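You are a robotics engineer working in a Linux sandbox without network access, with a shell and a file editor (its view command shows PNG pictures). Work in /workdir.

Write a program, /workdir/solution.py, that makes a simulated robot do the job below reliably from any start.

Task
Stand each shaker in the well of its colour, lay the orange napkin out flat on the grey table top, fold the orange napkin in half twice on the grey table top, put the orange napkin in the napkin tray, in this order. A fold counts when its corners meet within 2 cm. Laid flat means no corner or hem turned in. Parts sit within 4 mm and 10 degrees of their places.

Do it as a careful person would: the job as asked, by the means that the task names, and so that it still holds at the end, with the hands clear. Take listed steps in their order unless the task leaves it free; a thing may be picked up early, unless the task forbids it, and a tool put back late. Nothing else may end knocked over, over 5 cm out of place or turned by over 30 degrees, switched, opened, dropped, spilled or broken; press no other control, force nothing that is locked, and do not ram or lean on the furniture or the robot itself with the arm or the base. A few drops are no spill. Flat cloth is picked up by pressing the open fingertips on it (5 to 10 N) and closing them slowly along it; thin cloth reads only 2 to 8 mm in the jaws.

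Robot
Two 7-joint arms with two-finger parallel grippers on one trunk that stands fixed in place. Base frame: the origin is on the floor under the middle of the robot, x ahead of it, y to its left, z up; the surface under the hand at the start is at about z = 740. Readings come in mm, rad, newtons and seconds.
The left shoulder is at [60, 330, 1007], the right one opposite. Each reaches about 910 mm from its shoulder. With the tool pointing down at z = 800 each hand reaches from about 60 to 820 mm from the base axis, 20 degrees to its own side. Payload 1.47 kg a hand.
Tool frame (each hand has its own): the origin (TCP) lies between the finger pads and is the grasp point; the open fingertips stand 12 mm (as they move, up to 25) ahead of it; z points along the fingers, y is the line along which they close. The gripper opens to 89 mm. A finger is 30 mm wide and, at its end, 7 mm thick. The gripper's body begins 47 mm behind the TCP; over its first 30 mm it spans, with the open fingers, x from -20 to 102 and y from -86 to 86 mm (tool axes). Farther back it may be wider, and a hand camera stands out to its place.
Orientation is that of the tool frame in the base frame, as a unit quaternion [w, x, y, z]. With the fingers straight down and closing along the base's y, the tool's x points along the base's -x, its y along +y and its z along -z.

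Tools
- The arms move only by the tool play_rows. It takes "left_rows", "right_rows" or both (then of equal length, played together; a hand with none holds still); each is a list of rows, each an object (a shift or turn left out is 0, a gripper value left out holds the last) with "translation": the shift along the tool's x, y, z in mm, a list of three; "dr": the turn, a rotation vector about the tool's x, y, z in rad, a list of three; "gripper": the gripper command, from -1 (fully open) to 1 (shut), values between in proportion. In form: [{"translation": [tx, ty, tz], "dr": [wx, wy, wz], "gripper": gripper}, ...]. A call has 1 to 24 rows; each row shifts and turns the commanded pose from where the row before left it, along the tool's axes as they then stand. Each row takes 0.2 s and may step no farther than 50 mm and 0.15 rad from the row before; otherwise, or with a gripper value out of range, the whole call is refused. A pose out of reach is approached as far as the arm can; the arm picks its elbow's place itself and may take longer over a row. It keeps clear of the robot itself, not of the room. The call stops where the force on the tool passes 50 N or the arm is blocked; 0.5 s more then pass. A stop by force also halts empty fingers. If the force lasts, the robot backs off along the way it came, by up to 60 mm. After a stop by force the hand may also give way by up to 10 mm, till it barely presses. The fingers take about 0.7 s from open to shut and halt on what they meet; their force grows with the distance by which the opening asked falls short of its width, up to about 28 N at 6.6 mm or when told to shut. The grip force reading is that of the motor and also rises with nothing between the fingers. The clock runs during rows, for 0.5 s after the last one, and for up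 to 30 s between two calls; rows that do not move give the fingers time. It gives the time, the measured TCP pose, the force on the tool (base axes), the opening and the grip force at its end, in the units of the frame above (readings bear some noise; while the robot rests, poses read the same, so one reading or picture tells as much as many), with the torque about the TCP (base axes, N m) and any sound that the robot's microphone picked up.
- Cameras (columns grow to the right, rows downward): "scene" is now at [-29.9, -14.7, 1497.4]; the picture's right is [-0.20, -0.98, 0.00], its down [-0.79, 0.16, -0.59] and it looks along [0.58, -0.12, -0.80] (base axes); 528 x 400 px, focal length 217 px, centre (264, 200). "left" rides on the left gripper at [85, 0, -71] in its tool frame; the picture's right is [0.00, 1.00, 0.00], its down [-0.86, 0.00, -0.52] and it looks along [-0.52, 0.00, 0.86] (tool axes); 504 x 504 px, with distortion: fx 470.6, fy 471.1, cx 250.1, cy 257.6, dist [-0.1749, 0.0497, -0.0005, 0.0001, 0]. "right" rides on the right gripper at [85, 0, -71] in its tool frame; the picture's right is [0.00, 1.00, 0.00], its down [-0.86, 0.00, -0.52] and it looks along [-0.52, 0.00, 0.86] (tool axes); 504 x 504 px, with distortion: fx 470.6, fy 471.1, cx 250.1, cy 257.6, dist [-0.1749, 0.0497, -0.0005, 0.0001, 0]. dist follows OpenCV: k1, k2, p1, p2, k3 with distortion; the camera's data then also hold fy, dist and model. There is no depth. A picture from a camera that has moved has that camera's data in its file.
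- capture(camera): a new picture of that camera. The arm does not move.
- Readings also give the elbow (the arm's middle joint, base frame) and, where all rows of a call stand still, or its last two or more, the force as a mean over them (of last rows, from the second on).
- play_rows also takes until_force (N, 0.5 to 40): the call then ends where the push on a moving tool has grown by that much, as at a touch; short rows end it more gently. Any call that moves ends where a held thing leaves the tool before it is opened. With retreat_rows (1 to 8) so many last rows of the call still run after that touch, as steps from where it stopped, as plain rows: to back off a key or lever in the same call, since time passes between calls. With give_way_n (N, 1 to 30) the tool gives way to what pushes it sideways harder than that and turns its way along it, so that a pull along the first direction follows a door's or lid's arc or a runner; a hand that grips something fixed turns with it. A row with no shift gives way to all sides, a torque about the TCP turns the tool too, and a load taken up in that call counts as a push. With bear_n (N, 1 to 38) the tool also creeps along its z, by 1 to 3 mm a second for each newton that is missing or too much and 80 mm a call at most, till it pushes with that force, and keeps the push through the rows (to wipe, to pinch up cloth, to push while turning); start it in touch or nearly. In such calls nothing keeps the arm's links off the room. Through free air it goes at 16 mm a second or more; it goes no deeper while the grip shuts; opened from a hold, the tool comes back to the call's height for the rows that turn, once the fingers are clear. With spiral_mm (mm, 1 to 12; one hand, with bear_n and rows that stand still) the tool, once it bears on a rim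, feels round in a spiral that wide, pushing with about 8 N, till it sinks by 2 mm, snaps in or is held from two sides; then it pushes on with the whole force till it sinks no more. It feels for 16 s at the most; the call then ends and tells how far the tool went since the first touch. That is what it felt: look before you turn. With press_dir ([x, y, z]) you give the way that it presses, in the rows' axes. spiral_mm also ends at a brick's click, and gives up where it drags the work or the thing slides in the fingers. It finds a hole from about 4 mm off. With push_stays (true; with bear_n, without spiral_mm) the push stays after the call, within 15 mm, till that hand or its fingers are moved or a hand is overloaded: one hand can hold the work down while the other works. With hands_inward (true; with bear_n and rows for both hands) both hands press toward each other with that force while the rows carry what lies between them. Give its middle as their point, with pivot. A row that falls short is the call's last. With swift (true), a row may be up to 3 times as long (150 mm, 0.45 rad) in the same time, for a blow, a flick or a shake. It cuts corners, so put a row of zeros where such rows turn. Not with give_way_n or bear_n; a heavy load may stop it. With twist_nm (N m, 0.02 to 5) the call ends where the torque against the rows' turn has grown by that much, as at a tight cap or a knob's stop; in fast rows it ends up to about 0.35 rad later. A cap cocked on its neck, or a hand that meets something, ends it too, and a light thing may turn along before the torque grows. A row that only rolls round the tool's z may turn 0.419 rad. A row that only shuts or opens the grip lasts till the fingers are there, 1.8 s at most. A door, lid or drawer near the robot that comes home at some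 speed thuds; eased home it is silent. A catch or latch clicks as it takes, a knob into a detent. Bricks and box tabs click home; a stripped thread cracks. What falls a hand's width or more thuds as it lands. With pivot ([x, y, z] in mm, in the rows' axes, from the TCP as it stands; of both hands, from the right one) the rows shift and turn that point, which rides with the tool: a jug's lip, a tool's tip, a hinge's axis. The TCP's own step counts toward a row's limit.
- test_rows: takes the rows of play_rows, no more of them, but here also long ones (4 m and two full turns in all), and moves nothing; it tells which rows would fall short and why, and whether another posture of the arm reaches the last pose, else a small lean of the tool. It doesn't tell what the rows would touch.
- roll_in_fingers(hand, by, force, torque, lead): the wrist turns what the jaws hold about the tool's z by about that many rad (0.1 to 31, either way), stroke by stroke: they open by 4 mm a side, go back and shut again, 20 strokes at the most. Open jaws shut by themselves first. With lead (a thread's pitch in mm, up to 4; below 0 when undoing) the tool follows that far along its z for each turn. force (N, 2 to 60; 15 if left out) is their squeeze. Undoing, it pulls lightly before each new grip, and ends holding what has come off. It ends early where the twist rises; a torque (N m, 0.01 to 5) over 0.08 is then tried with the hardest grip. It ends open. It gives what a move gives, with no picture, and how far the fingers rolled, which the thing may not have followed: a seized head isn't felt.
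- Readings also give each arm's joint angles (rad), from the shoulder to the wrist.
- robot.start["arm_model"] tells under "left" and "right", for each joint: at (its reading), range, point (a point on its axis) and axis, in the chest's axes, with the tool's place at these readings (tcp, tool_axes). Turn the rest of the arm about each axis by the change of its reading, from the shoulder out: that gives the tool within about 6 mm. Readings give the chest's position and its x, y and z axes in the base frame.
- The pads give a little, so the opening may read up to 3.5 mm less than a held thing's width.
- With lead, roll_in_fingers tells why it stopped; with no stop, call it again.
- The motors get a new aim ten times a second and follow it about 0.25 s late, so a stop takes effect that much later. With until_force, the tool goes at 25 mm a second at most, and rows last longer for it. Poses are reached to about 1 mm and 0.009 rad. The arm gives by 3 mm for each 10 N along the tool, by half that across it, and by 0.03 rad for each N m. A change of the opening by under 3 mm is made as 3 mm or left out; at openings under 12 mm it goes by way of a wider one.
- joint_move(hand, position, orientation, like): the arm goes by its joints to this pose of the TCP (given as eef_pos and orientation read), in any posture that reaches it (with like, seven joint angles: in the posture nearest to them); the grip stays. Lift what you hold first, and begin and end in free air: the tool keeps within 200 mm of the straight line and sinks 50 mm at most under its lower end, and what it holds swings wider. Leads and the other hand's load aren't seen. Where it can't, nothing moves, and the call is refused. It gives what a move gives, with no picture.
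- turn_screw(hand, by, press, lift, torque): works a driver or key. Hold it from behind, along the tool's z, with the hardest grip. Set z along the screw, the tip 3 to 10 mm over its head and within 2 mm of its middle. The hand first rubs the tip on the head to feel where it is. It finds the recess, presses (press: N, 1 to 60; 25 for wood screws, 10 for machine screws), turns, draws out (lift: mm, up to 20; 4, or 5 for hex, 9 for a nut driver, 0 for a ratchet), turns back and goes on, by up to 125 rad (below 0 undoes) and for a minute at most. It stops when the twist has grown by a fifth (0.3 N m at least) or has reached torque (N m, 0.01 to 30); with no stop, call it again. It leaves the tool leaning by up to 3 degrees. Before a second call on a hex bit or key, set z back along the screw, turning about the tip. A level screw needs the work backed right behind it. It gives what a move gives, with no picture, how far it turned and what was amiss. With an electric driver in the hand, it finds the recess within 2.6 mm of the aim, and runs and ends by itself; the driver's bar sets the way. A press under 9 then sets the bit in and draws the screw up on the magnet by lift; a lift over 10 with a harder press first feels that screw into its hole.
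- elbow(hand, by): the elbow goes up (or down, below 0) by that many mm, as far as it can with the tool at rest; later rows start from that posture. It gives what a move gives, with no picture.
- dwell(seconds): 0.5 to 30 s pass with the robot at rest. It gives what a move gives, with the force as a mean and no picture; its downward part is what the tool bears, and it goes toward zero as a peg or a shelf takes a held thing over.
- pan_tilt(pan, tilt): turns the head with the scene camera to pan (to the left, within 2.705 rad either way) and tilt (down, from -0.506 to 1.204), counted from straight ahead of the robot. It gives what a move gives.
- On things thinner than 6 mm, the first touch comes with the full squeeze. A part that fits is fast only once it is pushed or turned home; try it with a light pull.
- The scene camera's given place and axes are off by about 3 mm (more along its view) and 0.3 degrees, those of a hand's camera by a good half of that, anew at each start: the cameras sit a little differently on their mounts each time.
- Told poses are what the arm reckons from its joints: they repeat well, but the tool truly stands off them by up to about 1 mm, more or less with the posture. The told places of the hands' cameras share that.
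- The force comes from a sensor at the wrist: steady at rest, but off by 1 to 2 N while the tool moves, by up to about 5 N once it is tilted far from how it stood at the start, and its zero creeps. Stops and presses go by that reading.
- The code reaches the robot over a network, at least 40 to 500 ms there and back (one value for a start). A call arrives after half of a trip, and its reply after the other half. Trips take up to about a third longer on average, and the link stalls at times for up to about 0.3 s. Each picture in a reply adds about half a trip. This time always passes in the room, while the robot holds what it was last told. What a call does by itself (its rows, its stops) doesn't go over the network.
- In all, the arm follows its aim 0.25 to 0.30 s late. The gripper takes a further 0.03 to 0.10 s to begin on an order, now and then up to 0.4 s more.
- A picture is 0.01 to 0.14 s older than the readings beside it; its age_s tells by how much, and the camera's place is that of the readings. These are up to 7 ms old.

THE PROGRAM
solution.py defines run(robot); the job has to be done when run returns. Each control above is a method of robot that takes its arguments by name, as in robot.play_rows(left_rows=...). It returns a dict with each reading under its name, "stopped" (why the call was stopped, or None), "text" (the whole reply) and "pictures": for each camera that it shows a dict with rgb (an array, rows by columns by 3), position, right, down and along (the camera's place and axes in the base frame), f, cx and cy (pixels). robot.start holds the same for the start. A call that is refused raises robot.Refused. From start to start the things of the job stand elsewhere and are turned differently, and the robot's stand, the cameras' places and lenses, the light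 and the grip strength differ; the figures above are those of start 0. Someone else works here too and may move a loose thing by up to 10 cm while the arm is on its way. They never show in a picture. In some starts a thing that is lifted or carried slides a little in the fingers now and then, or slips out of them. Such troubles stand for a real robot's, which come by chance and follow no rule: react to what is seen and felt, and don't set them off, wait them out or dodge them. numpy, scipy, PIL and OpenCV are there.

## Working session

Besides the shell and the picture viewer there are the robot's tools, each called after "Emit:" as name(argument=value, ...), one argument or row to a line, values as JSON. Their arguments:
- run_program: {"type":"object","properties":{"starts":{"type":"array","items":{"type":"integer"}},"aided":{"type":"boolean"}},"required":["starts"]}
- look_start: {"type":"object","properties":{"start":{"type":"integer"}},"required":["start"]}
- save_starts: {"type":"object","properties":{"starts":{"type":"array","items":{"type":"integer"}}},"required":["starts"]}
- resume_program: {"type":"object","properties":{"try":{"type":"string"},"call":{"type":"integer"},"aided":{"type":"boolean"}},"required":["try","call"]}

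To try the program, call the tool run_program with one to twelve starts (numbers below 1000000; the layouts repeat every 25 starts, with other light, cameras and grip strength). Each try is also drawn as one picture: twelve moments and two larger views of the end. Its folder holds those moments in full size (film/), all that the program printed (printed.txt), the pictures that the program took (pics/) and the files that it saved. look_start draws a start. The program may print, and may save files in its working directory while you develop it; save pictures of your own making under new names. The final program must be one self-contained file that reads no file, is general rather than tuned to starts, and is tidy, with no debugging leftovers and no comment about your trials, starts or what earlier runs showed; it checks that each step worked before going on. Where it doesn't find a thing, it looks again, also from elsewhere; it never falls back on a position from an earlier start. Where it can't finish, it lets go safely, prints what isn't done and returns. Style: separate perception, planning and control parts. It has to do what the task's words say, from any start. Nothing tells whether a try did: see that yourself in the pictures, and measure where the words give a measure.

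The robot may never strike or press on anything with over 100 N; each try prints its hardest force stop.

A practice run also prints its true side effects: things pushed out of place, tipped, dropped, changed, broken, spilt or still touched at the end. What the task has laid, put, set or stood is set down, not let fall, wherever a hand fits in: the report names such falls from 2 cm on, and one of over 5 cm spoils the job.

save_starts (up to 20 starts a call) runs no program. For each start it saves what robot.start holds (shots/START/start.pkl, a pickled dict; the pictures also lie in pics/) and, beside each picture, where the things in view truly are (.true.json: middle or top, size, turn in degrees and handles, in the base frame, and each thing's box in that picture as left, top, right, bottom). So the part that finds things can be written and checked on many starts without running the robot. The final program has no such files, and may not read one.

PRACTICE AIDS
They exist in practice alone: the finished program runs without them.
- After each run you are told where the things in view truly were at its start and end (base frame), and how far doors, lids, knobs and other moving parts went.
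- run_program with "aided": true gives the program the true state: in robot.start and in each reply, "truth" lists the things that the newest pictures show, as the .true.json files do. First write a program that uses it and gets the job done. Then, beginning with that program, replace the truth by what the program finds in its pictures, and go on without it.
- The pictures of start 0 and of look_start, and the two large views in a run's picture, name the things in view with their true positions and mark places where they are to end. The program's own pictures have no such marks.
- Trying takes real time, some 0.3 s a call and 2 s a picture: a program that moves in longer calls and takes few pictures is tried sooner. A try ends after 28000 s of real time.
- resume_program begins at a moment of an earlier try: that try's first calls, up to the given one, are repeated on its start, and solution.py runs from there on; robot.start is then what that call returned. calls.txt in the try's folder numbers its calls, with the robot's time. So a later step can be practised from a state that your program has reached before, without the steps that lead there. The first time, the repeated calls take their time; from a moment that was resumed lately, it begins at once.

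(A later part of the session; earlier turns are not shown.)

```bash
cd /workdir; cat src/c_napkin.py; sed -n 1,60p src/d_plan.py; cat lg3.sh
```

```text
# ---- napkin ------------------------------------------------------------------------------------------

@dataclass
class Corner:
    """A tip of the napkin's outline, so many mm along that outline."""
    tip: np.ndarray
    outward: np.ndarray
    along: int
    sharpness: float = 0.0      # 1 where two straight hems meet squarely; a fold is rounded
    bared: float = 30.0         # how far both hems run straight from the tip
    doubt: float = 2.0          # minus the logarithm of the chance that it is one of the cloth's own corners


def fit_line(points):
    """A point and the direction of the straight line through these points, strays being left out."""
    weight = np.ones(len(points))
    for scale in (8.0, 4.0, 2.0, 2.0):
        middle = np.average(points, axis=0, weights=weight)
        way = np.linalg.svd((points - middle) * np.sqrt(weight)[:, None], full_matrices=False)[2][0]
        weight = 1 / (1 + ((points - middle) @ left_of(way) / scale) ** 2)
    return middle, way


def crossing_of(first, second):
    (a, u), (b, v) = first, second
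    return a + u * np.linalg.lstsq(np.column_stack([u, -v]), b - a, rcond=None)[0][0]


class Napkin:
    """The napkin as one picture shows it from above."""

    def __init__(self, picture, grid, z):
        self.grid, self.z, self.eye = grid, z, picture.place
        self.colours, seen = picture.top_view(grid, z)
        mask = ndimage.binary_closing(orange_mask(self.colours) & seen, iterations=1)
        labels, count = ndimage.label(ndimage.binary_opening(mask, iterations=int(5 / grid.step)))
        sizes = np.bincount(labels.ravel())[1:] * grid.step ** 2
        if count == 0 or sizes.max() < 600:
            raise Trouble("the napkin is not in view")
        body = labels == 1 + sizes.argmax()
        self.mask = ndimage.binary_fill_holes(ndimage.binary_dilation(body, iterations=int(12 / grid.step), mask=mask))
        self.spread = self.mask.sum() * (grid.step / NAPKIN_SIDE) ** 2      # the share of it that shows
        self.centre = grid.xy[self.mask].mean(0)
        self.in_view = ndimage.minimum_filter(seen, int(12 / grid.step), mode="constant")
        self.cut_off = bool((self.mask & ~self.in_view).any())
        self.outline = self._outline()
        self.corners = self._corners()
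        self.quad = self._quad()

    def _outline(self):
        """The outline, anticlockwise, with a point every mm."""
        contours, _ = cv2.findContours(self.mask.astype(np.uint8), cv2.RETR_EXTERNAL, cv2.CHAIN_APPROX_NONE)
        points = self.grid.place(max(contours, key=len)[:, 0, ::-1])
        points = ndimage.gaussian_filter1d(points, 1.0, axis=0, mode="wrap")
        if cv2.contourArea(points.astype(np.float32), oriented=True) < 0:
            points = points[::-1]
        lengths = np.concatenate([[0], np.cumsum(np.linalg.norm(np.diff(points, axis=0), axis=1))])
        return np.column_stack([np.interp(np.arange(0, lengths[-1]), lengths, points[:, k]) for k in range(2)])

    def _openings(self, reach):
        """The angle of the outline at each point, measured to the points so far before and after it."""
        before, after = (np.roll(self.outline, shift, 0) - self.outline for shift in (reach, -reach))
        return (np.arctan2(before[:, 1], before[:, 0]) - np.arctan2(after[:, 1], after[:, 0])) % (2 * math.pi)

    def _tips(self, reach, spacing):
        opening = self._openings(reach)
        tips = np.flatnonzero((opening == ndimage.minimum_filter1d(opening, spacing, mode="wrap")) & (opening < math.radians(132)))
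        return [int(index) for index in tips if self.grid.read(self.in_view, self.outline[index], order=0)]

    def _sharp_corner(self, index):
        """The corner in which two straight stretches of the outline meet here, or None."""
        points = np.roll(self.outline, -index, 0)
        legs = [points[sign * np.arange(4, 19)] for sign in (-1, 1)]
        lines = [(middle, way * np.sign(way @ (middle - points[0]))) for middle, way in map(fit_line, legs)]
        angle = math.acos(np.clip(lines[0][1] @ lines[1][1], -1, 1))
        if not math.radians(40) < angle < math.radians(135):
            return None
        tip = crossing_of(*lines)
        bluntness = max(norm(tip - points[0]) * math.tan(angle / 2) - 1.5, 0)
        bend = max(np.abs((leg - middle) @ left_of(way)).max() for leg, (middle, way) in zip(legs, lines))
        sharpness = math.exp(-((angle - math.pi / 2) / 0.45) ** 2 - (bluntness / 1.8) ** 2 - max(bend - 0.4, 0) ** 2)
        strays = [np.abs((points[sign * np.arange(4, 60)] - middle) @ left_of(way)) for sign, (middle, way) in zip((-1, 1), lines)]
        bared = 4.0 + np.argmax(np.append(np.maximum(*strays) > 5.0, True))
        return Corner(tip, -unit(lines[0][1] + lines[1][1]), index, sharpness, bared) if sharpness > 0.25 else None

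    def blunt_corner(self, index):
        """Any point of the outline, taken as a corner."""
        points = np.roll(self.outline, -index, 0)
        return Corner(points[0], -left_of(unit(points[45] - points[-45])), index)

    def _corners(self):
        """Sharp and blunt tips; the cloth's own corners tend to be sharp, pointed and far from its middle."""
        corners = list(filter(None, map(self._sharp_corner, self._tips(12, 21))))
        corners += [self.blunt_corner(index) for index in self._tips(45, 61)
                    if all(norm(self.outline[index] - corner.tip) > 22.0 for corner in corners)]
        opening = self._openings(45)
        for corner in corners:
            odds = 2.0 + 2.4 * corner.sharpness ** 3 + max(norm(corner.tip - self.centre) - 120.0, 0.0) / 53.0 - 1.4 * opening[corner.along]
            corner.doubt = math.log1p(math.exp(-odds))
        return corners

    def hem_between(self, first, second):
        """The outline from one corner on to another."""
        return np.roll(self.outline, -first.along, 0)[:(second.along - first.along) % len(self.outline)]

    def _quad(self):
        """The four straight lines that follow the outline best, away from its corners; side 0 faces the robot."""
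        box = cv2.boxPoints(cv2.minAreaRect(self.outline.astype(np.float32))).astype(float)
        box = Quad(box[np.argsort([azimuth(corner - box.mean(0)) for corner in box])])
        offsets = self.outline - box.corners[:, None]
        depths = np.array([offset @ left_of(unit(side)) for offset, side in zip(offsets, box.sides)])
        lines = []
        for k, side in enumerate(box.sides):
            share = offsets[k] @ side / (side @ side)
            points = self.outline[(depths.argmin(0) == k) & (np.abs(share - 0.5) < 0.42)]
            lines.append(fit_line(points) if len(points) > 20 else (box.corners[k], unit(side)))
        return Quad(np.array([crossing_of(lines[k - 1], lines[k]) for k in range(4)])).facing(heading(math.pi))

    def corner_gaps(self):
        """How far the cloth stays short of each corner of its quad."""
        return np.linalg.norm(self.outline - self.quad.corners[:, None], axis=-1).min(1)

    def dents(self):
        """How far the hems stray from the quad in the quarter round each corner, the corner itself left out."""
        depths = np.min([(self.outline - corner) @ left_of(unit(side)) for corner, side in zip(self.quad.corners, self.quad.sides)], axis=0)
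        distances = np.linalg.norm(self.outline - self.quad.corners[:, None], axis=-1)
        return np.array([np.abs(depths[(distances.argmin(0) == k) & (distances[k] > 30.0)]).max(initial=0.0) for k in range(4)])

    def rumpling(self):
        """The area, in square mm, over which shading shows ridges or edges inside the outline."""
        grey = np.log(self.colours[..., 0] + 0.02)
        weight = ndimage.binary_erosion(self.mask, iterations=2).astype(np.float32)
        fine, coarse = (cv2.GaussianBlur(grey * weight, (0, 0), sigma / self.grid.step)
                        / (cv2.GaussianBlur(weight, (0, 0), sigma / self.grid.step) + 1e-6) for sigma in (1.0, 5.0))
        inside = ndimage.binary_erosion(self.mask, iterations=int(7 / self.grid.step))
        return float((inside & (np.abs(fine - coarse) > 0.05)).sum() * self.grid.step ** 2)

    def is_unmoved(self, picture):
        """Whether a later picture, which may show only a part of it, agrees with this one."""
        colours, seen = picture.top_view(self.grid, self.z)
        seen &= np.linalg.norm(self.grid.xy - picture.place[:2], axis=-1) < 220.0
        orange = ndimage.binary_closing(orange_mask(colours), iterations=2)
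        differs = ndimage.binary_opening((orange != self.mask) & seen & self.in_view, iterations=int(5 / self.grid.step))
        return differs.sum() * self.grid.step ** 2 < 500.0


def corner_flaws(views, quad):
    """How far each corner of a quad is turned in and how high it stands, by its shift between two slanted views."""
    diagonals = np.array([quad.diagonal(k) for k in range(4)])
    gaps, slants = [], []
    for view in views:
        corners = view.quad.facing(-left_of(quad.sides[0])).corners
        gaps.append((corners * diagonals).sum(1) - (view.outline @ diagonals.T).max(0))
        slants.append(((corners - view.eye[:2]) * diagonals).sum(1) / (view.eye[2] - TABLE_Z))
    heights = np.maximum((gaps[1] - gaps[0]) / (slants[0] - slants[1]), 0.0)
    return np.mean(gaps + heights * slants, axis=0), heights


def hem_crossing(picture, quad, k, z):
    """Where the two hems at a corner of a quad would meet, as a close picture shows them."""
    close = Napkin(picture, Grid.around(quad.corners[k], 130, 1.0), z)
    offsets = close.outline[close.grid.read(close.in_view, close.outline, order=0) > 0] - quad.corners[k]
    lines = []
    for way in (unit(quad.sides[k]), -unit(quad.sides[k - 1])):
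        along, across = offsets @ way, offsets @ left_of(way)
        hem = (along > 40.0) & (along < 115.0) & (np.abs(across) < 28.0)
        if hem.sum() < 20:
            raise Trouble("the napkin has been moved")
        lines.append((quad.corners[k] + np.median(across[hem]) * left_of(way), way))
    return crossing_of(*lines)


def corner_shift(picture, quad, numbers, z):
    """How far these corners of a quad have moved, as a close picture shows them; zero if it shows none."""
    close = Napkin(picture, Grid.around(quad.corners[numbers].mean(0), 120, 0.8), z)
    shifts = [corner.tip - quad.corners[k] for corner in close.corners for k in numbers
              if corner.sharpness and norm(corner.tip - quad.corners[k]) < 35 and corner.outward @ quad.diagonal(k) > 0.85]
    return np.mean(shifts, axis=0) if shifts else np.zeros(2)


def trailing_angle(picture, pinch, ahead):
    """By how much the napkin that trails behind a pinch is turned from this direction; zero if too little of it shows."""
    grid = Grid.around(pinch, 190, 2.0)
    colours, seen = picture.top_view(grid, TABLE_Z + 8.0)
    offsets = pinch - grid.xy[ndimage.binary_opening(orange_mask(colours) & seen, iterations=3)]
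    distances = np.linalg.norm(offsets, axis=1)
    tail = offsets[(distances > 80.0) & (distances < 190.0) & (offsets @ ahead > 0.2 * distances)]
    return wrap(azimuth(tail.mean(0)) - azimuth(ahead)) if len(tail) * grid.step ** 2 > 2500.0 else 0.0


def find_napkin(pictures):
    """The middle of the largest orange patch on the table, or None."""
    colours, seen = mosaic(pictures, SURVEY_GRID, TABLE_Z + 10)
    labels, count = ndimage.label(ndimage.binary_opening(orange_mask(colours) & seen, iterations=6))
    if count == 0:
        return None
    return SURVEY_GRID.xy[labels == 1 + np.bincount(labels.ravel())[1:].argmax()].mean(0)


def without_camera_error(quads, yaws):
    """A quad from two views at different yaws: the error of the camera's mount turns with the yaw and drops out."""
    first, second = quads[0], quads[1].facing(-left_of(quads[0].sides[0]))
    seen = [quad.centre @ [1, 1j] for quad in (first, second)]
    turns = np.exp(1j * np.array(yaws))
    centre = (seen[0] * turns[1] - seen[1] * turns[0]) / (turns[1] - turns[0])
    return Quad((first.corners - first.centre + second.corners - second.centre) / 2 + [centre.real, centre.imag])


def bare_table(pictures, table, slabs, before):
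    """For each cell of the survey grid, how far it lies inside the bare table top; under the napkin it is as before."""
    grid = SURVEY_GRID
    colours, seen = mosaic(pictures, grid, TABLE_Z)
    colours = cv2.GaussianBlur(colours, (0, 0), 1.0)
    _, saturation, value = hsv(colours)
    grey = (saturation < 0.2) & (value > 0.35 * np.median(value[seen]))
    cloth = ndimage.binary_fill_holes(ndimage.binary_opening(orange_mask(colours), iterations=3))
    taken = ndimage.binary_opening(np.where(ndimage.binary_dilation(cloth, iterations=8), before < 0, seen & ~grey))
    taken |= ndimage.binary_opening(~seen, iterations=12) | (table.margin(grid.xy) < 0)
    for slab in slabs:
        taken |= slab.distance(grid.xy) < 2.0
    return (ndimage.distance_transform_edt(~taken) - ndimage.distance_transform_edt(taken)) * grid.step


# ======================================================================================================
# Planning
# ======================================================================================================

SHOULDERS = {"left": np.array([60.0, 330.0, 1007.0]), "right": np.array([60.0, -330.0, 1007.0])}
SIDES = {"left": 1.0, "right": -1.0}
ARM_LENGTH, WRIST_OFFSET, WRIST_TO_TCP = 648.8, 76.0, 247.0
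GRASP_DEPTH = 7.0                       # the TCP lies this far under a shaker's cap
PICK_GAP, RELEASE_GAP = 60.0, 44.0
LOOK_RISE = 70.0                        # a shaker is looked at from this far above the grasp
LOOK_BACK = 52.0                        # a well is looked at from this far before it
CARRY_LEVELS = (TRAY_RIM + 9.0, WELL_FLOOR + SHAKER_HEIGHT + 11.0)   # heights of a carried shaker's foot
TILTS = np.radians([20, 30, 38, 45, 52])
LYING_TILT = -0.44                      # of the tool as it takes a lying shaker; it then turns by a right angle
WIDE_GAP = 82.0
EASY_SPOT = np.array([500.0, 0.0])      # either hand can work here at any yaw
TRAVEL_Z = TABLE_Z + 130.0              # above this the fingers pass over everything


@dataclass
class World:
    """What is known of the things on the table."""
    table: Table = None
    stand: Slab = None
    tray: Slab = None
    bare: np.ndarray = field(default_factory=lambda: np.ones(SURVEY_GRID.shape))    # see bare_table
    standing: dict = field(default_factory=dict)        # colour -> centre of the cap
    lying: dict = field(default_factory=dict)           # colour -> Slab
    stand_shift: np.ndarray = field(default_factory=lambda: np.zeros(2))    # by which the hands have slid the stand
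    stand_turn: float = 0.0                             # and turned it
    retreats: int = 0                                   # of the stand from the napkin's way
    napkin: np.ndarray = None                           # its middle
    work_area: Slab = None                              # where it is spread; points away from the robot
    tried: list = field(default_factory=list)           # where the corners lie by which it was last to be hung
    slides: int = 0                                     # made since it was last laid down
    touch_ups: list = field(default_factory=list)       # likewise
    hangs: int = 0                                      # made since it was last folded
    creases: list = field(default_factory=list)         # the directions in which the creases of its folds face
    first_folds: int = 0                                # made so far
    presses: int = 0                                    # of the top hem since the second fold
    misses: int = 0                                     # of the pinch that is due
    chance: np.random.Generator = field(default_factory=lambda: np.random.default_rng(0))

    @property
    def folds(self):
        return len(self.creases)

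    def leads_to_creases(self, direction):
        """How nearly a direction points to the side or corner at which the folded napkin is closed; zero if it is open."""
        return direction @ unit(np.sum([np.zeros(2)] + self.creases, axis=0))

    def laid_down(self, middle, tried=()):
        """The napkin has been hung and laid down anew."""
        self.napkin, self.tried, self.slides, self.touch_ups, self.creases = middle, list(tried), 0, [], []

    def is_home(self, colour):
        cap = self.standing.get(colour)
        return cap is not None and norm(cap[:2] - well_of(self.stand, colour)) < 6.0

    def floor(self, xy):
#!/bin/bash
# compact log: top views, actions, troubles
sed -n "/${2:-plan_work_area}/,\$p" /workdir/runs/$1/log.txt | sed 's/array//g; s/, */,/g; s/  */ /g; s/(\[ */[/g; s/\])/]/g' | grep -v -E '= plan_(spread|first|second|touch)|without_camera|c\.png|> take_corner|find_tray|= survey| carry |hem_cross| rub |> bend_back|> let_go|pull_taut' | sed -E 's/ mid \[.*//; s/TouchUp\(kind=//; s/(gap=[0-9]+)\.[0-9]*/\1/; s/ call [0-9]+ \[\]$/&/; s/ sides \[.*//' | cut -c1-${3:-150}
```

```bash
cd /workdir; ls runs | tail -15; for s in 57 54; do echo == $s; grep -n -E "hang_and_lay|carry|pull_taut|Trying|STOPPED|SHORT|  rub " runs/078_start$s/log.txt | cut -c1-260 | sed 's/array//g' | head -70; done
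```

```text
076_start34
076_start43
076_start48
077_start34
078_start51
078_start52
078_start53
078_start54
078_start55
078_start56
078_start57
078_start59
078_start66
078_start73
079_start54
== 57
15: 164.9 > hang_and_lay call 113 []
18: 179.6    rub ('l', (46.0, 0.0), ([ 275.7, -331.3,  766.1]), 1.7, ([0.2, 0.6, 7.2]))
19: 182.1    carry ('l', ([-0.9,  0.1,  0.4]), 1.7)
22: 193.0    rub ('r', (46.0, 0.0), ([ 275.6, -417.5,  766.9]), 9.2, ([-1. ,  1.1, 10.7]))
23: 198.2    carry ('l', ([ 0.2, -0.3, -0.4]), 1.7) ('r', ([ 0.9,  0.5, -2.1]), 1.7)
24: 201.0 = pull_taut 184.4
25: 203.4    carry ('l', ([-0.1,  0.5,  0.2]), 1.7) ('r', ([ 0.6, -0.9,  1.1]), 1.7)
26: 208.8    carry ('l', ([-0.4,  0.5,  0.4]), 1.7) ('r', ([1.2, 1.9, 6. ]), 1.7)
27: 214.7    rub ('l', (0.0, 48.0), ([275.7,  50. , 764.6]), 48.3, ([ 0.4, -0.7,  6.2])) ('r', (0.0, 48.0), ([ 276.2, -168.5,  765.1]), 49.0, ([0.3, 1.4, 5.7]))
31: 224.4 > hang_and_lay call 144 []
34: 237.7    rub ('l', (46.0, 0.0), ([495.7, -43.1, 766.2]), 2.0, ([1.7, 0.7, 8.1]))
35: 240.1    carry ('l', ([0.1, 0.3, 0.3]), 2.0)
38: 250.9    rub ('r', (46.0, 0.0), ([ 465.5, -186.9,  766.7]), 11.9, ([0.3, 0.2, 7.8]))
39: 255.4    carry ('l', ([-2.5, -8.2,  2.5]), 2.0) ('r', ([-1.5,  8.2,  2. ]), 11.6)
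40: 258.0    STOPPED stopped in row 4 (left hand): the held thing left the tool; the commanded pose is now the measured one
41: 258.0 = pull_taut 190.0
42: 260.4    carry ('l', ([-0.5,  0.3, -0. ]), 0.0) ('r', ([ 0.1, -1.1, -0.7]), 10.5)
43: 260.4 Trying again: the napkin has slipped from the left hand
49: 295.6    rub ('r', (0.0, 0.0), ([ 295.9, -218.8,  767.7]), 0.0, ([0.7, 1.3, 6. ]))
55: 318.4    rub ('l', (0.0, 0.0), ([493.5,  62.5, 766.3]), 0.0, ([-1.2,  0.4,  7.1]))
59: 326.0 > hang_and_lay call 203 []
62: 338.6    rub ('l', (46.0, 0.0), ([464.4,  52.8, 766.9]), 2.0, ([1.4, 1.1, 8. ]))
63: 340.4    carry ('l', ([-0.5, -0.9,  0.2]), 2.0)
66: 352.8    rub ('r', (46.0, 0.0), ([ 351.4, -143. ,  767.7]), 12.2, ([-1.5, -0.2, 11.8]))
67: 357.7    carry ('l', ([ 0.1,  0.8, -0.1]), 2.0) ('r', ([-1.3, -0.2, -1.4]), 2.4)
68: 368.9 = pull_taut 265.3
69: 371.2    carry ('l', ([-1.1,  0.1, -0.6]), 2.0) ('r', ([-0.4, -1.3, -1.4]), 2.4)
70: 377.6    carry ('l', ([0.7, 0.3, 0.5]), 2.0) ('r', ([2.6, 2.8, 7.5]), 2.4)
71: 383.5    rub ('l', (0.0, 48.0), ([522.4,  89.4, 764.9]), 48.3, ([-1.4, -1. ,  5.7])) ('r', (0.0, 48.0), ([ 525.5, -207.5,  766.7]), 47.9, ([-1.5,  0.9,  6.1]))
77: 407.1    rub ('r', (0.0, 0.0), ([294.5, -42.1, 765.5]), 0.0, ([ 1. , -0.3,  6. ]))
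81: 413.1 > hang_and_lay call 253 []
84: 427.4    rub ('l', (46.0, 0.0), ([447.3,  70.1, 766.4]), 2.0, ([0.1, 1.8, 7.8]))
85: 429.6    carry ('l', ([ 0.1, -0.6,  0.7]), 2.0)
89: 446.1    rub ('r', (46.0, 0.0), ([296.1, -33. , 765.5]), 4.1, ([1.4, 0. , 7.8]))
90: 451.2    carry ('l', ([-0.5,  0.1,  0.6]), 2.0) ('r', ([ 1.1, -0.8, -0.4]), 2.0)
91: 454.0 = pull_taut 182.615532305947
92: 456.6    carry ('l', ([-0.2,  1.2, -1.2]), 2.0) ('r', ([ 0.1, -1. ,  0.5]), 2.0)
93: 461.8    carry ('l', ([1.8, 1.9, 0.8]), 2.0) ('r', ([ 0.6, -1.8,  0.4]), 2.0)
94: 467.9    rub ('l', (0.0, 48.0), ([279.1,  50.9, 764.8]), 48.3, ([-0.6, -1.1,  6.4])) ('r', (0.0, 48.0), ([ 278.4, -169.4,  763.9]), 48.3, ([-1.4,  1.7,  6.9]))
98: 478.2 > hang_and_lay call 283 []
101: 492.2    rub ('l', (46.0, 0.0), ([312.4,   6. , 766.4]), 2.0, ([-1.3,  1.6,  8.7]))
102: 494.5    carry ('l', ([0.4, 0. , 0.3]), 2.0)
105: 506.0    rub ('r', (46.0, 0.0), ([ 294.3, -142.1,  765.7]), 2.4, ([0. , 0.6, 5.8]))
106: 510.2    carry ('l', ([ -5. , -10.3,   0.7]), 2.0) ('r', ([-1.4, 10.3,  0.3]), 2.4)
107: 517.0    STOPPED stopped in row 4 (left hand): the held thing left the tool; the commanded pose is now the measured one
108: 517.0 = pull_taut 220.0
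109: 520.4    carry ('l', ([ 0.1, -0.3,  0.4]), 0.0) ('r', ([-0.8, -0.9, -0.5]), 1.7)
110: 520.4 Trying again: the napkin has slipped from the left hand
116: 560.5    rub ('r', (0.0, 0.0), ([ 452. , -160.5,  766. ]), 0.0, ([-0.8,  0.7,  6.1]))
120: 566.2 > hang_and_lay call 331 []
123: 580.2    rub ('l', (46.0, 0.0), ([ 446.6, -143.6,  766.4]), 2.0, ([ 1.2, -1.4,  8.1]))
124: 582.4    carry ('l', ([ 0.7, -0.6, -0. ]), 2.0)
127: 593.8    rub ('r', (46.0, 0.0), ([ 302.3, -241.9,  765.6]), 2.4, ([-0.8,  0.3,  6.8]))
128: 598.8    carry ('l', ([-0.8,  0.2, -0.2]), 2.0) ('r', ([ 1.3,  0.7, -0.3]), 2.4)
129: 605.9 = pull_taut 215.15
130: 608.2    carry ('l', ([-1.3, -0.2,  0.2]), 2.0) ('r', ([ 0. , -1.2, -1. ]), 2.4)
131: 614.5    carry ('l', ([-1.2, -0.5, -1.7]), 2.0) ('r', ([-1.5,  0.3, -0.3]), 2.4)
132: 620.5    rub ('l', (0.0, 48.0), ([496.3,  63.9, 765. ]), 47.9, ([-0.8, -1.5,  5.7])) ('r', (0.0, 48.0), ([ 495.8, -185.3,  764.3]), 47.9, ([-1.6,  0.8,  5.2]))
136: 630.2 > hang_and_lay call 366 []
139: 643.6    rub ('l', (46.0, 0.0), ([385.8,  45.4, 766. ]), 2.0, ([ 0.6, -0.3,  5.8]))
140: 645.5    carry ('l', ([-0.8, -1.1, -0.1]), 2.0)
143: 657.9    rub ('r', (46.0, 0.0), ([ 305.1, -153.1,  765.7]), 1.7, ([0. , 1.2, 8.5]))
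144: 662.1    carry ('l', ([ 0. , -1.1,  0.6]), 2.0) ('r', ([-1.1, -1. ,  0.9]), 1.7)
145: 666.3 = pull_taut 211.925
146: 668.7    carry ('l', ([-0.4,  1.3,  0.9]), 2.0) ('r', ([ 0.5, -0.8,  0.8]), 1.7)
147: 676.1    carry ('l', ([ 1.3, -0.4, -1.7]), 2.0) ('r', ([ 0.4, -0.6, -1.7]), 1.7)
148: 682.1    rub ('l', (0.0, 48.0), ([263.3,  62. , 763.8]), 49.0, ([ 0.6, -0.6,  4.5])) ('r', (0.0, 48.0), ([ 273.5, -172.1,  764.3]), 47.6, ([-0.3,  0.4,  3.2]))
158: 714.3    rub ('r', (12.0, 59.108733217405586), ([272. ,  61.2, 762.3]), 57.5, ([-0.4, -0.1,  7.4]))
162: 727.0    rub ('r', (12.0, 48.0), ([ 264. , -167.4,  764.3]), 49.0, ([-0.8,  1.3,  9.2]))
166: 740.0    rub ('r', (12.0, 58.65502400513323), ([ 486.3, -162.3,  762.8]), 59.2, ([-1.1,  0.6,  6.4]))
== 54
15: 162.5 > hang_and_lay call 108 []
18: 176.3    rub ('l', (46.0, 0.0), ([ 288.1, -350.6,  765.5]), 2.0, ([0.3, 1.9, 8.1]))
19: 179.1    carry ('l', ([0.5, 0.2, 0.3]), 2.0)
22: 194.8    rub ('r', (46.0, 0.0), ([ 277.9, -428.9,  767.1]), 2.3, ([-1.9,  2.9, 17. ]))
23: 200.1    carry ('l', ([-0.6,  0.1,  0.5]), 2.0) ('r', ([-1.1,  1.9,  0.5]), 2.3)
24: 204.5 = pull_taut 194.325
25: 207.0    carry ('l', ([0.2, 1.1, 1. ]), 2.3) ('r', ([ 0.2, -0.7,  1.5]), 2.3)
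26: 212.5    carry ('l', ([2.7, 0.6, 0.9]), 2.0) ('r', ([ 3.5, -1.6,  0.3]), 2.3)
27: 218.7    rub ('l', (0.0, 48.0), ([288.6,  30.9, 763.8]), 48.4, ([ 0.8, -1. ,  6. ])) ('r', (0.0, 48.0), ([ 289.8, -200.1,  765.5]), 48.4, ([0.4, 0.5, 4.5]))
31: 228.1 > hang_and_lay call 140 []
34: 242.0    rub ('l', (46.0, 0.0), ([480.8, -79.2, 765.4]), 2.0, ([1.4, 0.7, 7.8]))
35: 244.3    carry ('l', ([-0. , -0.1,  0.7]), 2.0)
38: 247.5 Trying again: the napkin's corner cannot be taken where it now lies
42: 262.2 > hang_and_lay call 163 []
45: 274.7    rub ('r', (46.0, 0.0), ([466.8, -85.1, 766.4]), 2.3, ([1.1, 0.3, 7.4]))
46: 276.7    carry ('r', ([ 0.1,  0.6, -0.1]), 2.3)
49: 289.7    rub ('l', (46.0, 0.0), ([267.3,  -8.4, 765.6]), 1.6, ([-0.5,  0.7,  8. ]))
50: 294.4    carry ('l', ([-0.3, -1.2, -0. ]), 1.6) ('r', ([0.2, 0. , 0.4]), 2.3)
51: 298.8 = pull_taut 213.65
52: 301.2    carry ('l', ([ 1.1,  2.6, -0.5]), 1.6) ('r', ([ 0.8, -1.3,  1. ]), 2.3)
53: 307.6    carry ('l', ([0.1, 0.3, 1.2]), 1.6) ('r', ([-0.4, -1.4, -0.8]), 2.3)
54: 313.9    rub ('l', (0.0, 48.0), ([512.7,  40. , 763.8]), 48.4, ([-1.5, -1.3,  7.2])) ('r', (0.0, 48.0), ([ 512.2, -210.5,  763.7]), 48.8, ([-1.1,  2. ,  6.4]))
64: 345.9    rub ('r', (12.0, 60.031846540140606), ([285.8,  20.2, 761.1]), 62.4, ([ 1.3, -0.9,  7.6]))
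68: 360.2    rub ('r', (12.0, 84.0), ([ 287.4, -194.8,  754.9]), 85.0, ([1. , 0.9, 7.3]))
69: 361.2    STOPPED stopped in row 2 (right hand): the held thing left the tool; the commanded pose is now the measured one
73: 373.6    rub ('r', (12.0, 60.8304364086928), ([ 509.9, -201.7,  761.4]), 62.4, ([-1.7,  0.3,  8.3]))
77: 390.2    rub ('l', (12.0, 50.28539400285075), ([512.4,  30.5, 762.8]), 51.9, ([-1.8, -0.5,  9.2]))
91: 436.3    rub ('l', (40.0, 0.0), ([400. ,  25.8, 765.9]), 2.0, ([-1. , -0.6,  8. ])) ('r', (40.0, 0.0), ([ 401. , -209.2,  766. ]), 2.0, ([-1.1,  0.3,  9.5]))
92: 440.2    carry ('l', ([-1.4,  0.9, -3.4]), 2.0) ('r', ([-0.7, -1.2, -3.4]), 2.0)
93: 445.0    carry ('l', ([-1.1, -0.2, -0.8]), 2.0) ('r', ([ 0.4, -0.2, -0.4]), 2.0)
102: 477.0    rub ('r', (52.0, 0.0), ([ 400.6, -175.2,  766.5]), 2.3, ([ 0.1, -1.6,  7.7]))
103: 480.9    rub ('r', (0.0, 52.0), ([ 398.8, -200.6,  763.6]), 52.3, ([0.4, 1.9, 4.1]))
104: 480.9 Trying again: the fingers do not hold all layers of the napkin
108: 489.0 > hang_and_lay call 280 []
111: 503.1    rub ('l', (46.0, 0.0), ([379.3,   4. , 766.3]), 2.3, ([-0.5,  0.7,  7.3]))
112: 505.3    carry ('l', ([ 0.8, -0.2,  0.1]), 2.3)
115: 518.5    rub ('r', (46.0, 0.0), ([ 357.9, -192.1,  766.9]), 2.3, ([-1. , -0.8,  6.6]))
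116: 522.8    carry ('l', ([ 0.3,  0.1, -0.1]), 2.3) ('r', ([-0.1, -1.1,  0.4]), 2.3)
117: 525.7 = pull_taut 202.87781654879205
118: 529.0    carry ('l', ([-0.2,  0.9,  1.3]), 2.3) ('r', ([ 0.1, -0.6,  0.1]), 2.3)
119: 536.2    carry ('l', ([ 0.7, -0.8, -0.5]), 2.3) ('r', ([-0.9, -0.3,  1.2]), 2.3)
120: 542.8    rub ('l', (0.0, 64.0), ([277.4,  39.8, 760.9]), 65.1, ([ 0.7, -0.5,  6.3])) ('r', (0.0, 64.0), ([ 287.9, -200.6,  761.5]), 64.7, ([-0.5,  0.7,  7. ]))
124: 552.6 > hang_and_lay call 312 []
127: 566.2    rub ('l', (46.0, 0.0), ([373.1,  20.8, 766.1]), 2.3, ([1.3, 0.6, 7.8]))
128: 568.1    carry ('l', ([ 0.2, -1. ,  0.8]), 2.0)
131: 584.7    rub ('r', (46.0, 0.0), ([ 375.7, -209.8,  766.8]), 7.0, ([-1.4,  3.1,  9.3]))
132: 589.4    carry ('l', ([ 0.9,  0.6, -0.1]), 2.0) ('r', ([ 1.4,  1. , -0. ]), 2.0)
133: 596.8 = pull_taut 232.0
134: 599.2    carry ('l', ([0.8, 0.7, 0.5]), 2.3) ('r', ([ 1. , -2.5, -0.6]), 2.0)
135: 606.1    carry ('l', ([-0.3,  0.4, -0.7]), 2.3) ('r', ([ 0.3, -0.1,  1.2]), 2.0)
136: 612.3    rub ('l', (0.0, 48.0), ([521.1,  49.1, 764.7]), 48.4, ([-1.7, -1.4,  7.1])) ('r', (0.0, 48.0), ([ 521.4, -217.2,  766.1]), 48.8, ([-0.8,  1.4,  5.2]))
142: 636.6    rub ('r', (0.0, 0.0), ([352.9, -87.5, 767. ]), 0.0, ([ 1.4, -0.1,  6.3]))
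146: 642.9 > hang_and_lay call 358 []
149: 658.0    rub ('l', (46.0, 0.0), ([426. ,  16.3, 766.1]), 2.3, ([0.3, 1. , 7.5]))
150: 660.0    carry ('l', ([-0.6,  0.2, -0.1]), 2.3)
153: 676.8    rub ('r', (46.0, 0.0), ([ 471.2, -198.9,  767.1]), 6.6, ([-1. ,  3.4,  7.8]))
154: 681.9    carry ('l', ([-0.9,  0.5, -0.6]), 2.3) ('r', ([1. , 0.6, 0.1]), 2.3)
155: 686.3 = pull_taut 214.175
156: 688.8    carry ('l', ([ 0.2, -0.5,  0.4]), 2.3) ('r', ([ 0.6, -0.3, -0.5]), 2.3)
157: 695.2    carry ('l', ([ 0.1, -0.2, -0.2]), 2.3) ('r', ([-0.8, -0.1, -0.2]), 2.3)
158: 701.4    rub ('l', (0.0, 48.0), ([512.9,  40.3, 765. ]), 48.4, ([-0.9, -0.8,  6.3])) ('r', (0.0, 48.0), ([ 511.8, -208.9,  764.7]), 48.4, ([-0.8,  1. ,  5. ]))
164: 724.5    rub ('r', (0.0, 0.0), ([347.8, -84.1, 766.6]), 0.0, ([1.4, 0.3, 6.1]))
170: 742.8    rub ('r', (0.0, 0.0), ([303.3,  85.8, 766.3]), 0.0, ([ 0.8, -1. ,  5.9]))
174: 748.4 > hang_and_lay call 413 []
177: 759.6    rub ('r', (46.0, 0.0), ([322.1,  76.2, 767. ]), 1.6, ([-1.6,  0.6,  7.1]))
178: 761.9    carry ('r', ([ 0.1, -0. ,  0.5]), 1.6)
181: 780.4    rub ('l', (46.0, 0.0), ([378.5,  91. , 766.2]), 8.2, ([-4.6, -3.3,  7.5]))
182: 784.1    STOPPED stopped in row 9 (right hand): the held thing left the tool; the commanded pose is now the measured one
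183: 784.1    carry ('l', ([   5. ,   75.6, -147.5]), 2.3) ('r', ([-130.1,  134.5, -149.7]), 0.0)
184: 784.1 Trying again: the napkin has slipped from the right hand
```

```bash
cd /workdir; ./lg3.sh 078_start55 plan_work_area 170 | cut -c1-170 | head -120; grep -n "" runs/078_start55/calls.txt | tail -3
```

```text
 188.8 = plan_work_area Slab(centre=[394.,-84.],yaw=0.0,size=(273.0,273.0),top=740.0)
 188.8 = plan_stand_retreat None
 198.8 n0198.png area 0.385 len [102.9 214.7 163.4 229.8] gaps [ 3.8 4.1 20.2 31.6] dents [48.2 20.4 24.1 22.7] rum 6272
 198.8 TRUTH [[311,-257,741],[293,-422,743],[419,-439,745],[465,-257,743]] 0.4 799.0
 198.8 > hang_and_lay call 116 []
 279.6 n0279.png area 0.972 len [265.1 269.6 278.2 266.4] gaps [ 5.5 15.6 4.3 14.2] dents [2.3 3.9 2.3 1.4] rum 3
 279.6 TRUTH [[267,43,755],[274,-211,748],[529,-229,741],[505,30,741]] 0.96 756.0
 286.9 = corner_flaws ([11.9,15.2,3.9,15.7],[18.8,0. ,0. ,8.3])
 286.9 > touch_up call 157 ['bend',corner=0,gap=11)]
 309.1 > touch_up call 165 ['stroke',corner=1,gap=15)]
 323.1 > touch_up call 173 ['stroke',corner=3,gap=15)]
 350.2 n0350.png area 0.991 len [269.4 274.4 271.9 270.7] gaps [ 7. 1. 3. 13.5] dents [1.8 2.6 1.3 2.8] rum 0
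 350.2 TRUTH [[253,57,741],[250,-206,747],[523,-216,741],[503,42,741]] 0.99 747.0
 357.5 = corner_flaws ([7.5,2.4,2.9,10.9],[0.8,4.4,0. ,0.1])
 357.5 > touch_up call 192 ['stroke',corner=0,gap=7)]
 375.2 > touch_up call 200 ['stroke',corner=3,gap=10)]
 404.2 n0404.png area 1.002 len [270.7 272.3 275.4 272.1] gaps [ 0.5 0.8 2.8 14. ] dents [1.5 2.1 1.3 1.4] rum 0
 404.2 TRUTH [[250,69,741],[249,-201,747],[522,-214,741],[508,45,741]] 1.0 747.0
 411.4 = corner_flaws ([0.1,1.4,2.8,11.5],[0.9,3.6,0. ,1.3])
 411.4 > touch_up call 219 ['unroll',corner=3,gap=11)]
 437.6 n0437.png area 1.000 len [272.4 272.5 273. 272.3] gaps [ 1.1 0.7 2.7 15.9] dents [1.7 2.1 1.4 2.2] rum 0
 437.6 TRUTH [[251,70,741],[249,-201,747],[522,-214,741],[507,42,741]] 0.99 748.0
 445.6 = corner_flaws ([0.6,1.7,2.5,13.2],[0.9,3.5,0. ,0. ])
 445.6 > hang_and_lay call 236 []
 516.5 n0516.png area 0.991 len [274.1 261.8 274.1 276.3] gaps [ 3.2 1.2 1.9 15.7] dents [1.8 1.8 1.5 1.6] rum 358
 516.5 TRUTH [[254,57,741],[240,-216,745],[500,-247,741],[508,11,741]] 0.98 755.0
 523.6 = corner_flaws ([3.4,0.9,2.3,12.7],[0.1,0. ,0.6,0. ])
 523.6 > touch_up call 274 ['stroke',corner=1,gap=30)]
 542.2 > touch_up call 282 ['stroke',corner=2,gap=30)]
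 548.0 Trying again: the napkin has been moved
 575.4 n0575.png area 0.996 len [273.7 266.6 274.3 272.7] gaps [ 1.5 1.1 1.4 15.9] dents [2.1 3.3 1.3 1.7] rum 0
 575.4 TRUTH [[239,42,741],[207,-227,744],[474,-270,741],[491,-11,741]] 0.99 748.0
 582.8 = corner_flaws ([1.5,-2.7,1.3,13.3],[0.7,0. ,0. ,0. ])
 582.8 > slide_napkin call 303 ['left']
 610.3 n0610.png area 1.004 len [272.3 269.4 274.6 274.7] gaps [ 0.7 0.5 1.7 15.1] dents [1.5 2.9 1.3 2. ] rum 0
 610.3 TRUTH [[275,69,741],[239,-200,746],[508,-245,741],[528,15,741]] 1.0 747.0
 617.6 = corner_flaws ([0.9,-0.6,1.2,12.7],[0.2,2.9,0. ,2.2])
 617.6 > touch_up call 320 ['stroke',corner=3,gap=12)]
 645.0 n0645.png area 0.999 len [272.8 270. 272.5 272.8] gaps [ 1.2 0.5 1.9 13.8] dents [1.5 2.8 1.3 1.8] rum 0
 645.0 TRUTH [[285,77,741],[248,-193,746],[516,-239,741],[537,21,741]] 0.99 747.0
 652.4 = corner_flaws ([1.1,-0.3,1.7,11.3],[0.4,3.1,0. ,1.4])
 652.4 > touch_up call 337 ['stroke',corner=3,gap=11)]
 678.9 n0678.png area 1.000 len [273.7 270.1 273. 272.3] gaps [ 1.2 0.7 2.1 14.2] dents [1.5 2.7 1.4 2.3] rum 0
 678.9 TRUTH [[291,80,741],[250,-189,746],[518,-238,741],[541,22,741]] 0.99 747.0
 687.1 = corner_flaws ([1.4,-0.5,1.6,11.8],[0.6,3. ,0. ,2.6])
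 687.1 > touch_up call 354 ['unroll',corner=3,gap=11)]
 714.7 n0714.png area 0.995 len [275. 270.1 269.9 272.5] gaps [ 1.9 0.6 2.1 16.6] dents [2.2 2.8 1.6 4.6] rum 9
 714.7 TRUTH [[291,80,741],[250,-189,746],[518,-238,741],[539,16,741]] 0.99 751.0
 721.9 = corner_flaws ([2. ,-0.4,1.6,14.4],[0. ,2.7,0. ,1.2])
 721.9 > hang_and_lay call 371 []
 797.0 n0797.png area 0.936 len [271.8 237.3 276.2 275. ] gaps [ 7.9 1.7 2.6 15.5] dents [4.7 1.7 1.2 2.5] rum 519
 797.0 TRUTH [[241,38,741],[263,-230,745],[496,-250,741],[497,10,741]] 0.94 757.0
 797.0 > hang_and_lay call 407 []
 868.3 n0868.png area 0.997 len [273.8 272.6 274.1 267.7] gaps [ 7. 0.5 2. 14.7] dents [1.8 1.8 1.3 1.6] rum 0
 868.3 TRUTH [[269,35,741],[246,-232,746],[516,-261,741],[523,-2,741]] 0.98 747.0
 874.6 = corner_flaws ([3.7,1.3,1.7,13. ],[0. ,3. ,0. ,3.1])
 874.6 > touch_up call 443 ['stroke',corner=3,gap=12)]
 901.4 n0901.png area 0.996 len [272.8 273.1 274.8 267. ] gaps [ 7.5 0.2 2.1 13.2] dents [2.9 1.8 1. 1.7] rum 0
 901.4 TRUTH [[273,37,741],[248,-228,746],[518,-261,741],[528,0,741]] 0.99 747.0
 908.9 = corner_flaws ([3.4,1.1,2.1,11.6],[0. ,3.5,0. ,2.4])
 908.9 > touch_up call 460 ['stroke',corner=3,gap=11)]
 938.7 n0938.png area 0.994 len [272.3 273.4 273.3 267.5] gaps [ 6.6 0.7 2.3 14.5] dents [2.2 1.6 1.5 2.5] rum 0
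 938.7 TRUTH [[279,41,741],[251,-225,746],[521,-260,741],[532,0,741]] 0.99 747.0
 946.1 = corner_flaws ([3.3,1.1,2.2,12.4],[0. ,3. ,0. ,2.3])
 946.1 > touch_up call 477 ['unroll',corner=3,gap=12)]
 973.9 n0973.png area 0.993 len [272.9 273. 272.3 268.5] gaps [ 7.1 0.6 2.3 16.1] dents [2.2 1.6 1.3 3.1] rum 0
 973.9 TRUTH [[279,41,741],[251,-225,746],[521,-260,741],[531,-2,741]] 0.98 748.0
 981.2 = corner_flaws ([3.8,1.2,2. ,13.9],[0. ,2.7,0. ,1.4])
 981.2 > hang_and_lay call 494 []
 986.2 SWING left refused [ 420.1 57.4 1090. ] [300.2 16.3 870. ] [-1.4,-1.2,1.0,1.7,1.1,2.1,1.3]
1067.4 n1067.png area 0.993 len [272.2 272.4 275.9 265.6] gaps [6.5 2.6 2.8 5.6] dents [1.6 1.7 1.3 2.1] rum 0
1067.4 TRUTH [[272,36,744],[256,-223,746],[527,-247,741],[538,26,741]] 0.98 753.0
1073.7 = corner_flaws ([6.6,3.6,2.8,5.5],[3.9,3.4,0. ,0. ])
1073.7 > touch_up call 537 ['stroke',corner=0,gap=6)]
1096.2 n1096.png area 0.999 len [271.8 270.8 274.3 271.1] gaps [1.5 2.6 2.7 7.5] dents [3.3 1.8 1.5 2. ] rum 0
1096.2 TRUTH [[267,52,741],[252,-216,746],[522,-245,741],[538,26,741]] 0.99 748.0
1099.8 TROUBLE ^^^^^^^^^^^^^^^^^^^^^^^^^^^^^^^^^^^^^^^^^^^^^^^^^^^^^^^^^^^^^^^^^^^^^^^^^^^^^^^^^^
 for hand,(position,frame) in goals.items()})
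 ^^^^^^^^^^^^^^^^^^^^^^^^^^^^^^^^^^^^^^^^^^^^^^
 File "solution.py",line 1651,in move
 stopped = self._take(self.robot.play_rows(**batch,**options))["stopped"]
 ~~~~~~~~~~^^^^^^^^^^^^^^^^^^^^^^^^^^^^^^^^^^^^^^^^^^
 File "solution.py",line 2550,in _take
 r = _take1(self,reply)
 File "solution.py",line 2541,in _take
 r = _take2(self,reply)
 File "solution.py",line 2491,in _take
 if reply.get('t',0) > self.t0 + CAP: raise Cap()
 ^^^^^^^^^^^
<run_path>.Cap

576:576 1096.5 s capture
577:577 1099.8 s joint_move
578:578 1103.6 s play_rows
```

```bash
cd /workdir; grep -n -E "hang_and_lay|= plan_spread|  rub |pull_taut" runs/078_start55/log.txt | sed 's/array//g; s/, */,/g; s/  */ /g' | cut -c1-330 | tail -32; ls runs/078_start55/n10* runs/078_start55/n09*
```

```text
84: 478.3 rub ('r',(46.0,0.0),([ 273.2,-176.1,765.6]),2.0,([-0.2,-1.4,8.8]))
86: 489.8 = pull_taut 224.175
89: 506.4 rub ('l',(0.0,64.0),([267.5,52.2,761.1]),64.1,([ 0.9,-0.8,6.2])) ('r',(0.0,64.0),([ 267. ,-217.9,761.1]),64.4,([0.7,1.5,5.1]))
99: 540.9 rub ('r',(12.0,84.0),([ 272.1,-187.8,751.8]),85.1,([1. ,0.1,5.5]))
111: 601.8 rub ('l',(0.0,0.0),([520. ,9.7,765.5]),0.0,([-0.5,-1.3,4.9]))
121: 634.6 rub ('l',(12.0,49.35223521480193),([531.6,11.3,762. ]),50.4,([-1.2,-0.2,8.8]))
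131: 669.4 rub ('l',(12.0,48.0),([538. ,16.6,762.9]),49.1,([-2.6,-0.3,8.3]))
141: 704.4 rub ('l',(0.0,0.0),([514.3,-4.2,765.6]),0.0,([-0.4,1.5,9.8]))
148: 721.9 = plan_spread Spread(corners={'left': Corner(tip=([289.6,81.2]),outward=([-0.6,0.8]),along=809,sharpness=0.9901513410470292,bared=60.0,doubt=0.02711666787919466),'right': Corner(tip=([ 248.4,-188.9]),outward=([-0.8,-0.5]),along=0,sharpness=0.9646938694609488,bared=60.0,doubt=0.0407008637495721)},yaws={'left': 0.636364
149: 721.9 > hang_and_lay call 371 []
152: 739.0 rub ('l',(46.0,0.0),([325.4,33.5,766. ]),1.6,([-0.6,1.6,8.6]))
156: 754.3 rub ('r',(46.0,0.0),([ 275.5,-163.2,765.8]),2.0,([-0.3,-1.9,9.8]))
158: 768.9 = pull_taut 241.025
161: 785.5 rub ('l',(0.0,64.0),([258.4,60.3,760.9]),64.8,([ 0.4,-0.5,6.3])) ('r',(0.0,64.0),([ 267.1,-220.4,761. ]),64.1,([ 0.6,-0.7,6.5]))
164: 797.0 = plan_spread Spread(corners={'left': Corner(tip=([241.7,38.5]),outward=([-0.8,0.6]),along=1044,sharpness=0.9987397596725327,bared=60.0,doubt=0.028278043123904945),'right': Corner(tip=([ 261.6,-229. ]),outward=([-0.6,-0.8]),along=268,sharpness=0.9668602825599216,bared=33.0,doubt=0.060202277232465795)},yaws={'left': 0.
165: 797.0 > hang_and_lay call 407 []
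168: 812.6 rub ('l',(46.0,0.0),([283.9,0.2,766.2]),2.0,([-1.2,1.1,7.5]))
172: 833.2 rub ('r',(46.0,0.0),([ 284.7,-200.6,766.1]),2.3,([-0.7,-0.4,12.8]))
174: 841.5 = pull_taut 204.475
177: 858.0 rub ('l',(0.0,64.0),([275.8,40.3,761.2]),64.8,([-0.2,-2. ,5.4])) ('r',(0.0,64.0),([ 275.4,-207.8,761. ]),64.4,([1.4,1.6,5.8]))
187: 892.0 rub ('l',(12.0,49.947458738649296),([525.8,-6. ,763. ]),50.4,([-1.3,-1.4,8. ]))
197: 927.1 rub ('l',(12.0,48.0),([529. ,-4.1,762.9]),49.1,([-1.3,-0.9,7.9]))
207: 964.4 rub ('l',(0.0,0.0),([505.4,-27.1,765.8]),0.0,([0.9,1.2,8.4]))
214: 981.2 = plan_spread Spread(corners={'left': Corner(tip=([277. ,39.8]),outward=([-0.7,0.7]),along=811,sharpness=0.997598998634905,bared=60.0,doubt=0.03369560031884611),'right': Corner(tip=([ 249.3,-223.7]),outward=([-0.8,-0.6]),along=0,sharpness=0.99999995482355,bared=60.0,doubt=0.030108111040068563)},yaws={'left': 0.7797613
215: 981.2 > hang_and_lay call 494 []
219: 997.6 rub ('l',(46.0,0.0),([315.9,-3.5,765.8]),0.0,([-0.4,1. ,6.9]))
220:1001.6 rub ('l',(0.0,46.0),([300.5,13.9,764.6]),46.1,([ 0.8,-0.7,3.8]))
222:1014.5 rub ('l',(54.0,0.0),([308.9,3.3,765.9]),3.6,([-0.5,0.6,7.3]))
226:1030.8 rub ('r',(46.0,0.0),([ 276.4,-195.4,765.8]),2.3,([-1.4,2.1,13.4]))
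228:1038.9 = pull_taut 201.0576129468112
231:1055.5 rub ('l',(0.0,64.0),([277.8,39.3,760.6]),65.2,([-0.3,-2. ,6.8])) ('r',(0.0,64.0),([ 278.5,-209.7,761.6]),61.9,([0.9,1.6,7. ]))
241:1090.1 rub ('r',(12.0,48.0),([290.4,29.2,763.3]),48.4,([ 1.1,-1.3,7.1]))
runs/078_start55/n0901.png
runs/078_start55/n0908c.png
runs/078_start55/n0919c.png
runs/078_start55/n0938.png
runs/078_start55/n0946c.png
runs/078_start55/n0956c.png
runs/078_start55/n0973.png
runs/078_start55/n0981c.png
runs/078_start55/n0989c.png
runs/078_start55/n1006c.png
runs/078_start55/n1021c.png
runs/078_start55/n1067.png
runs/078_start55/n1073c.png
runs/078_start55/n1082c.png
runs/078_start55/n1096.png
```

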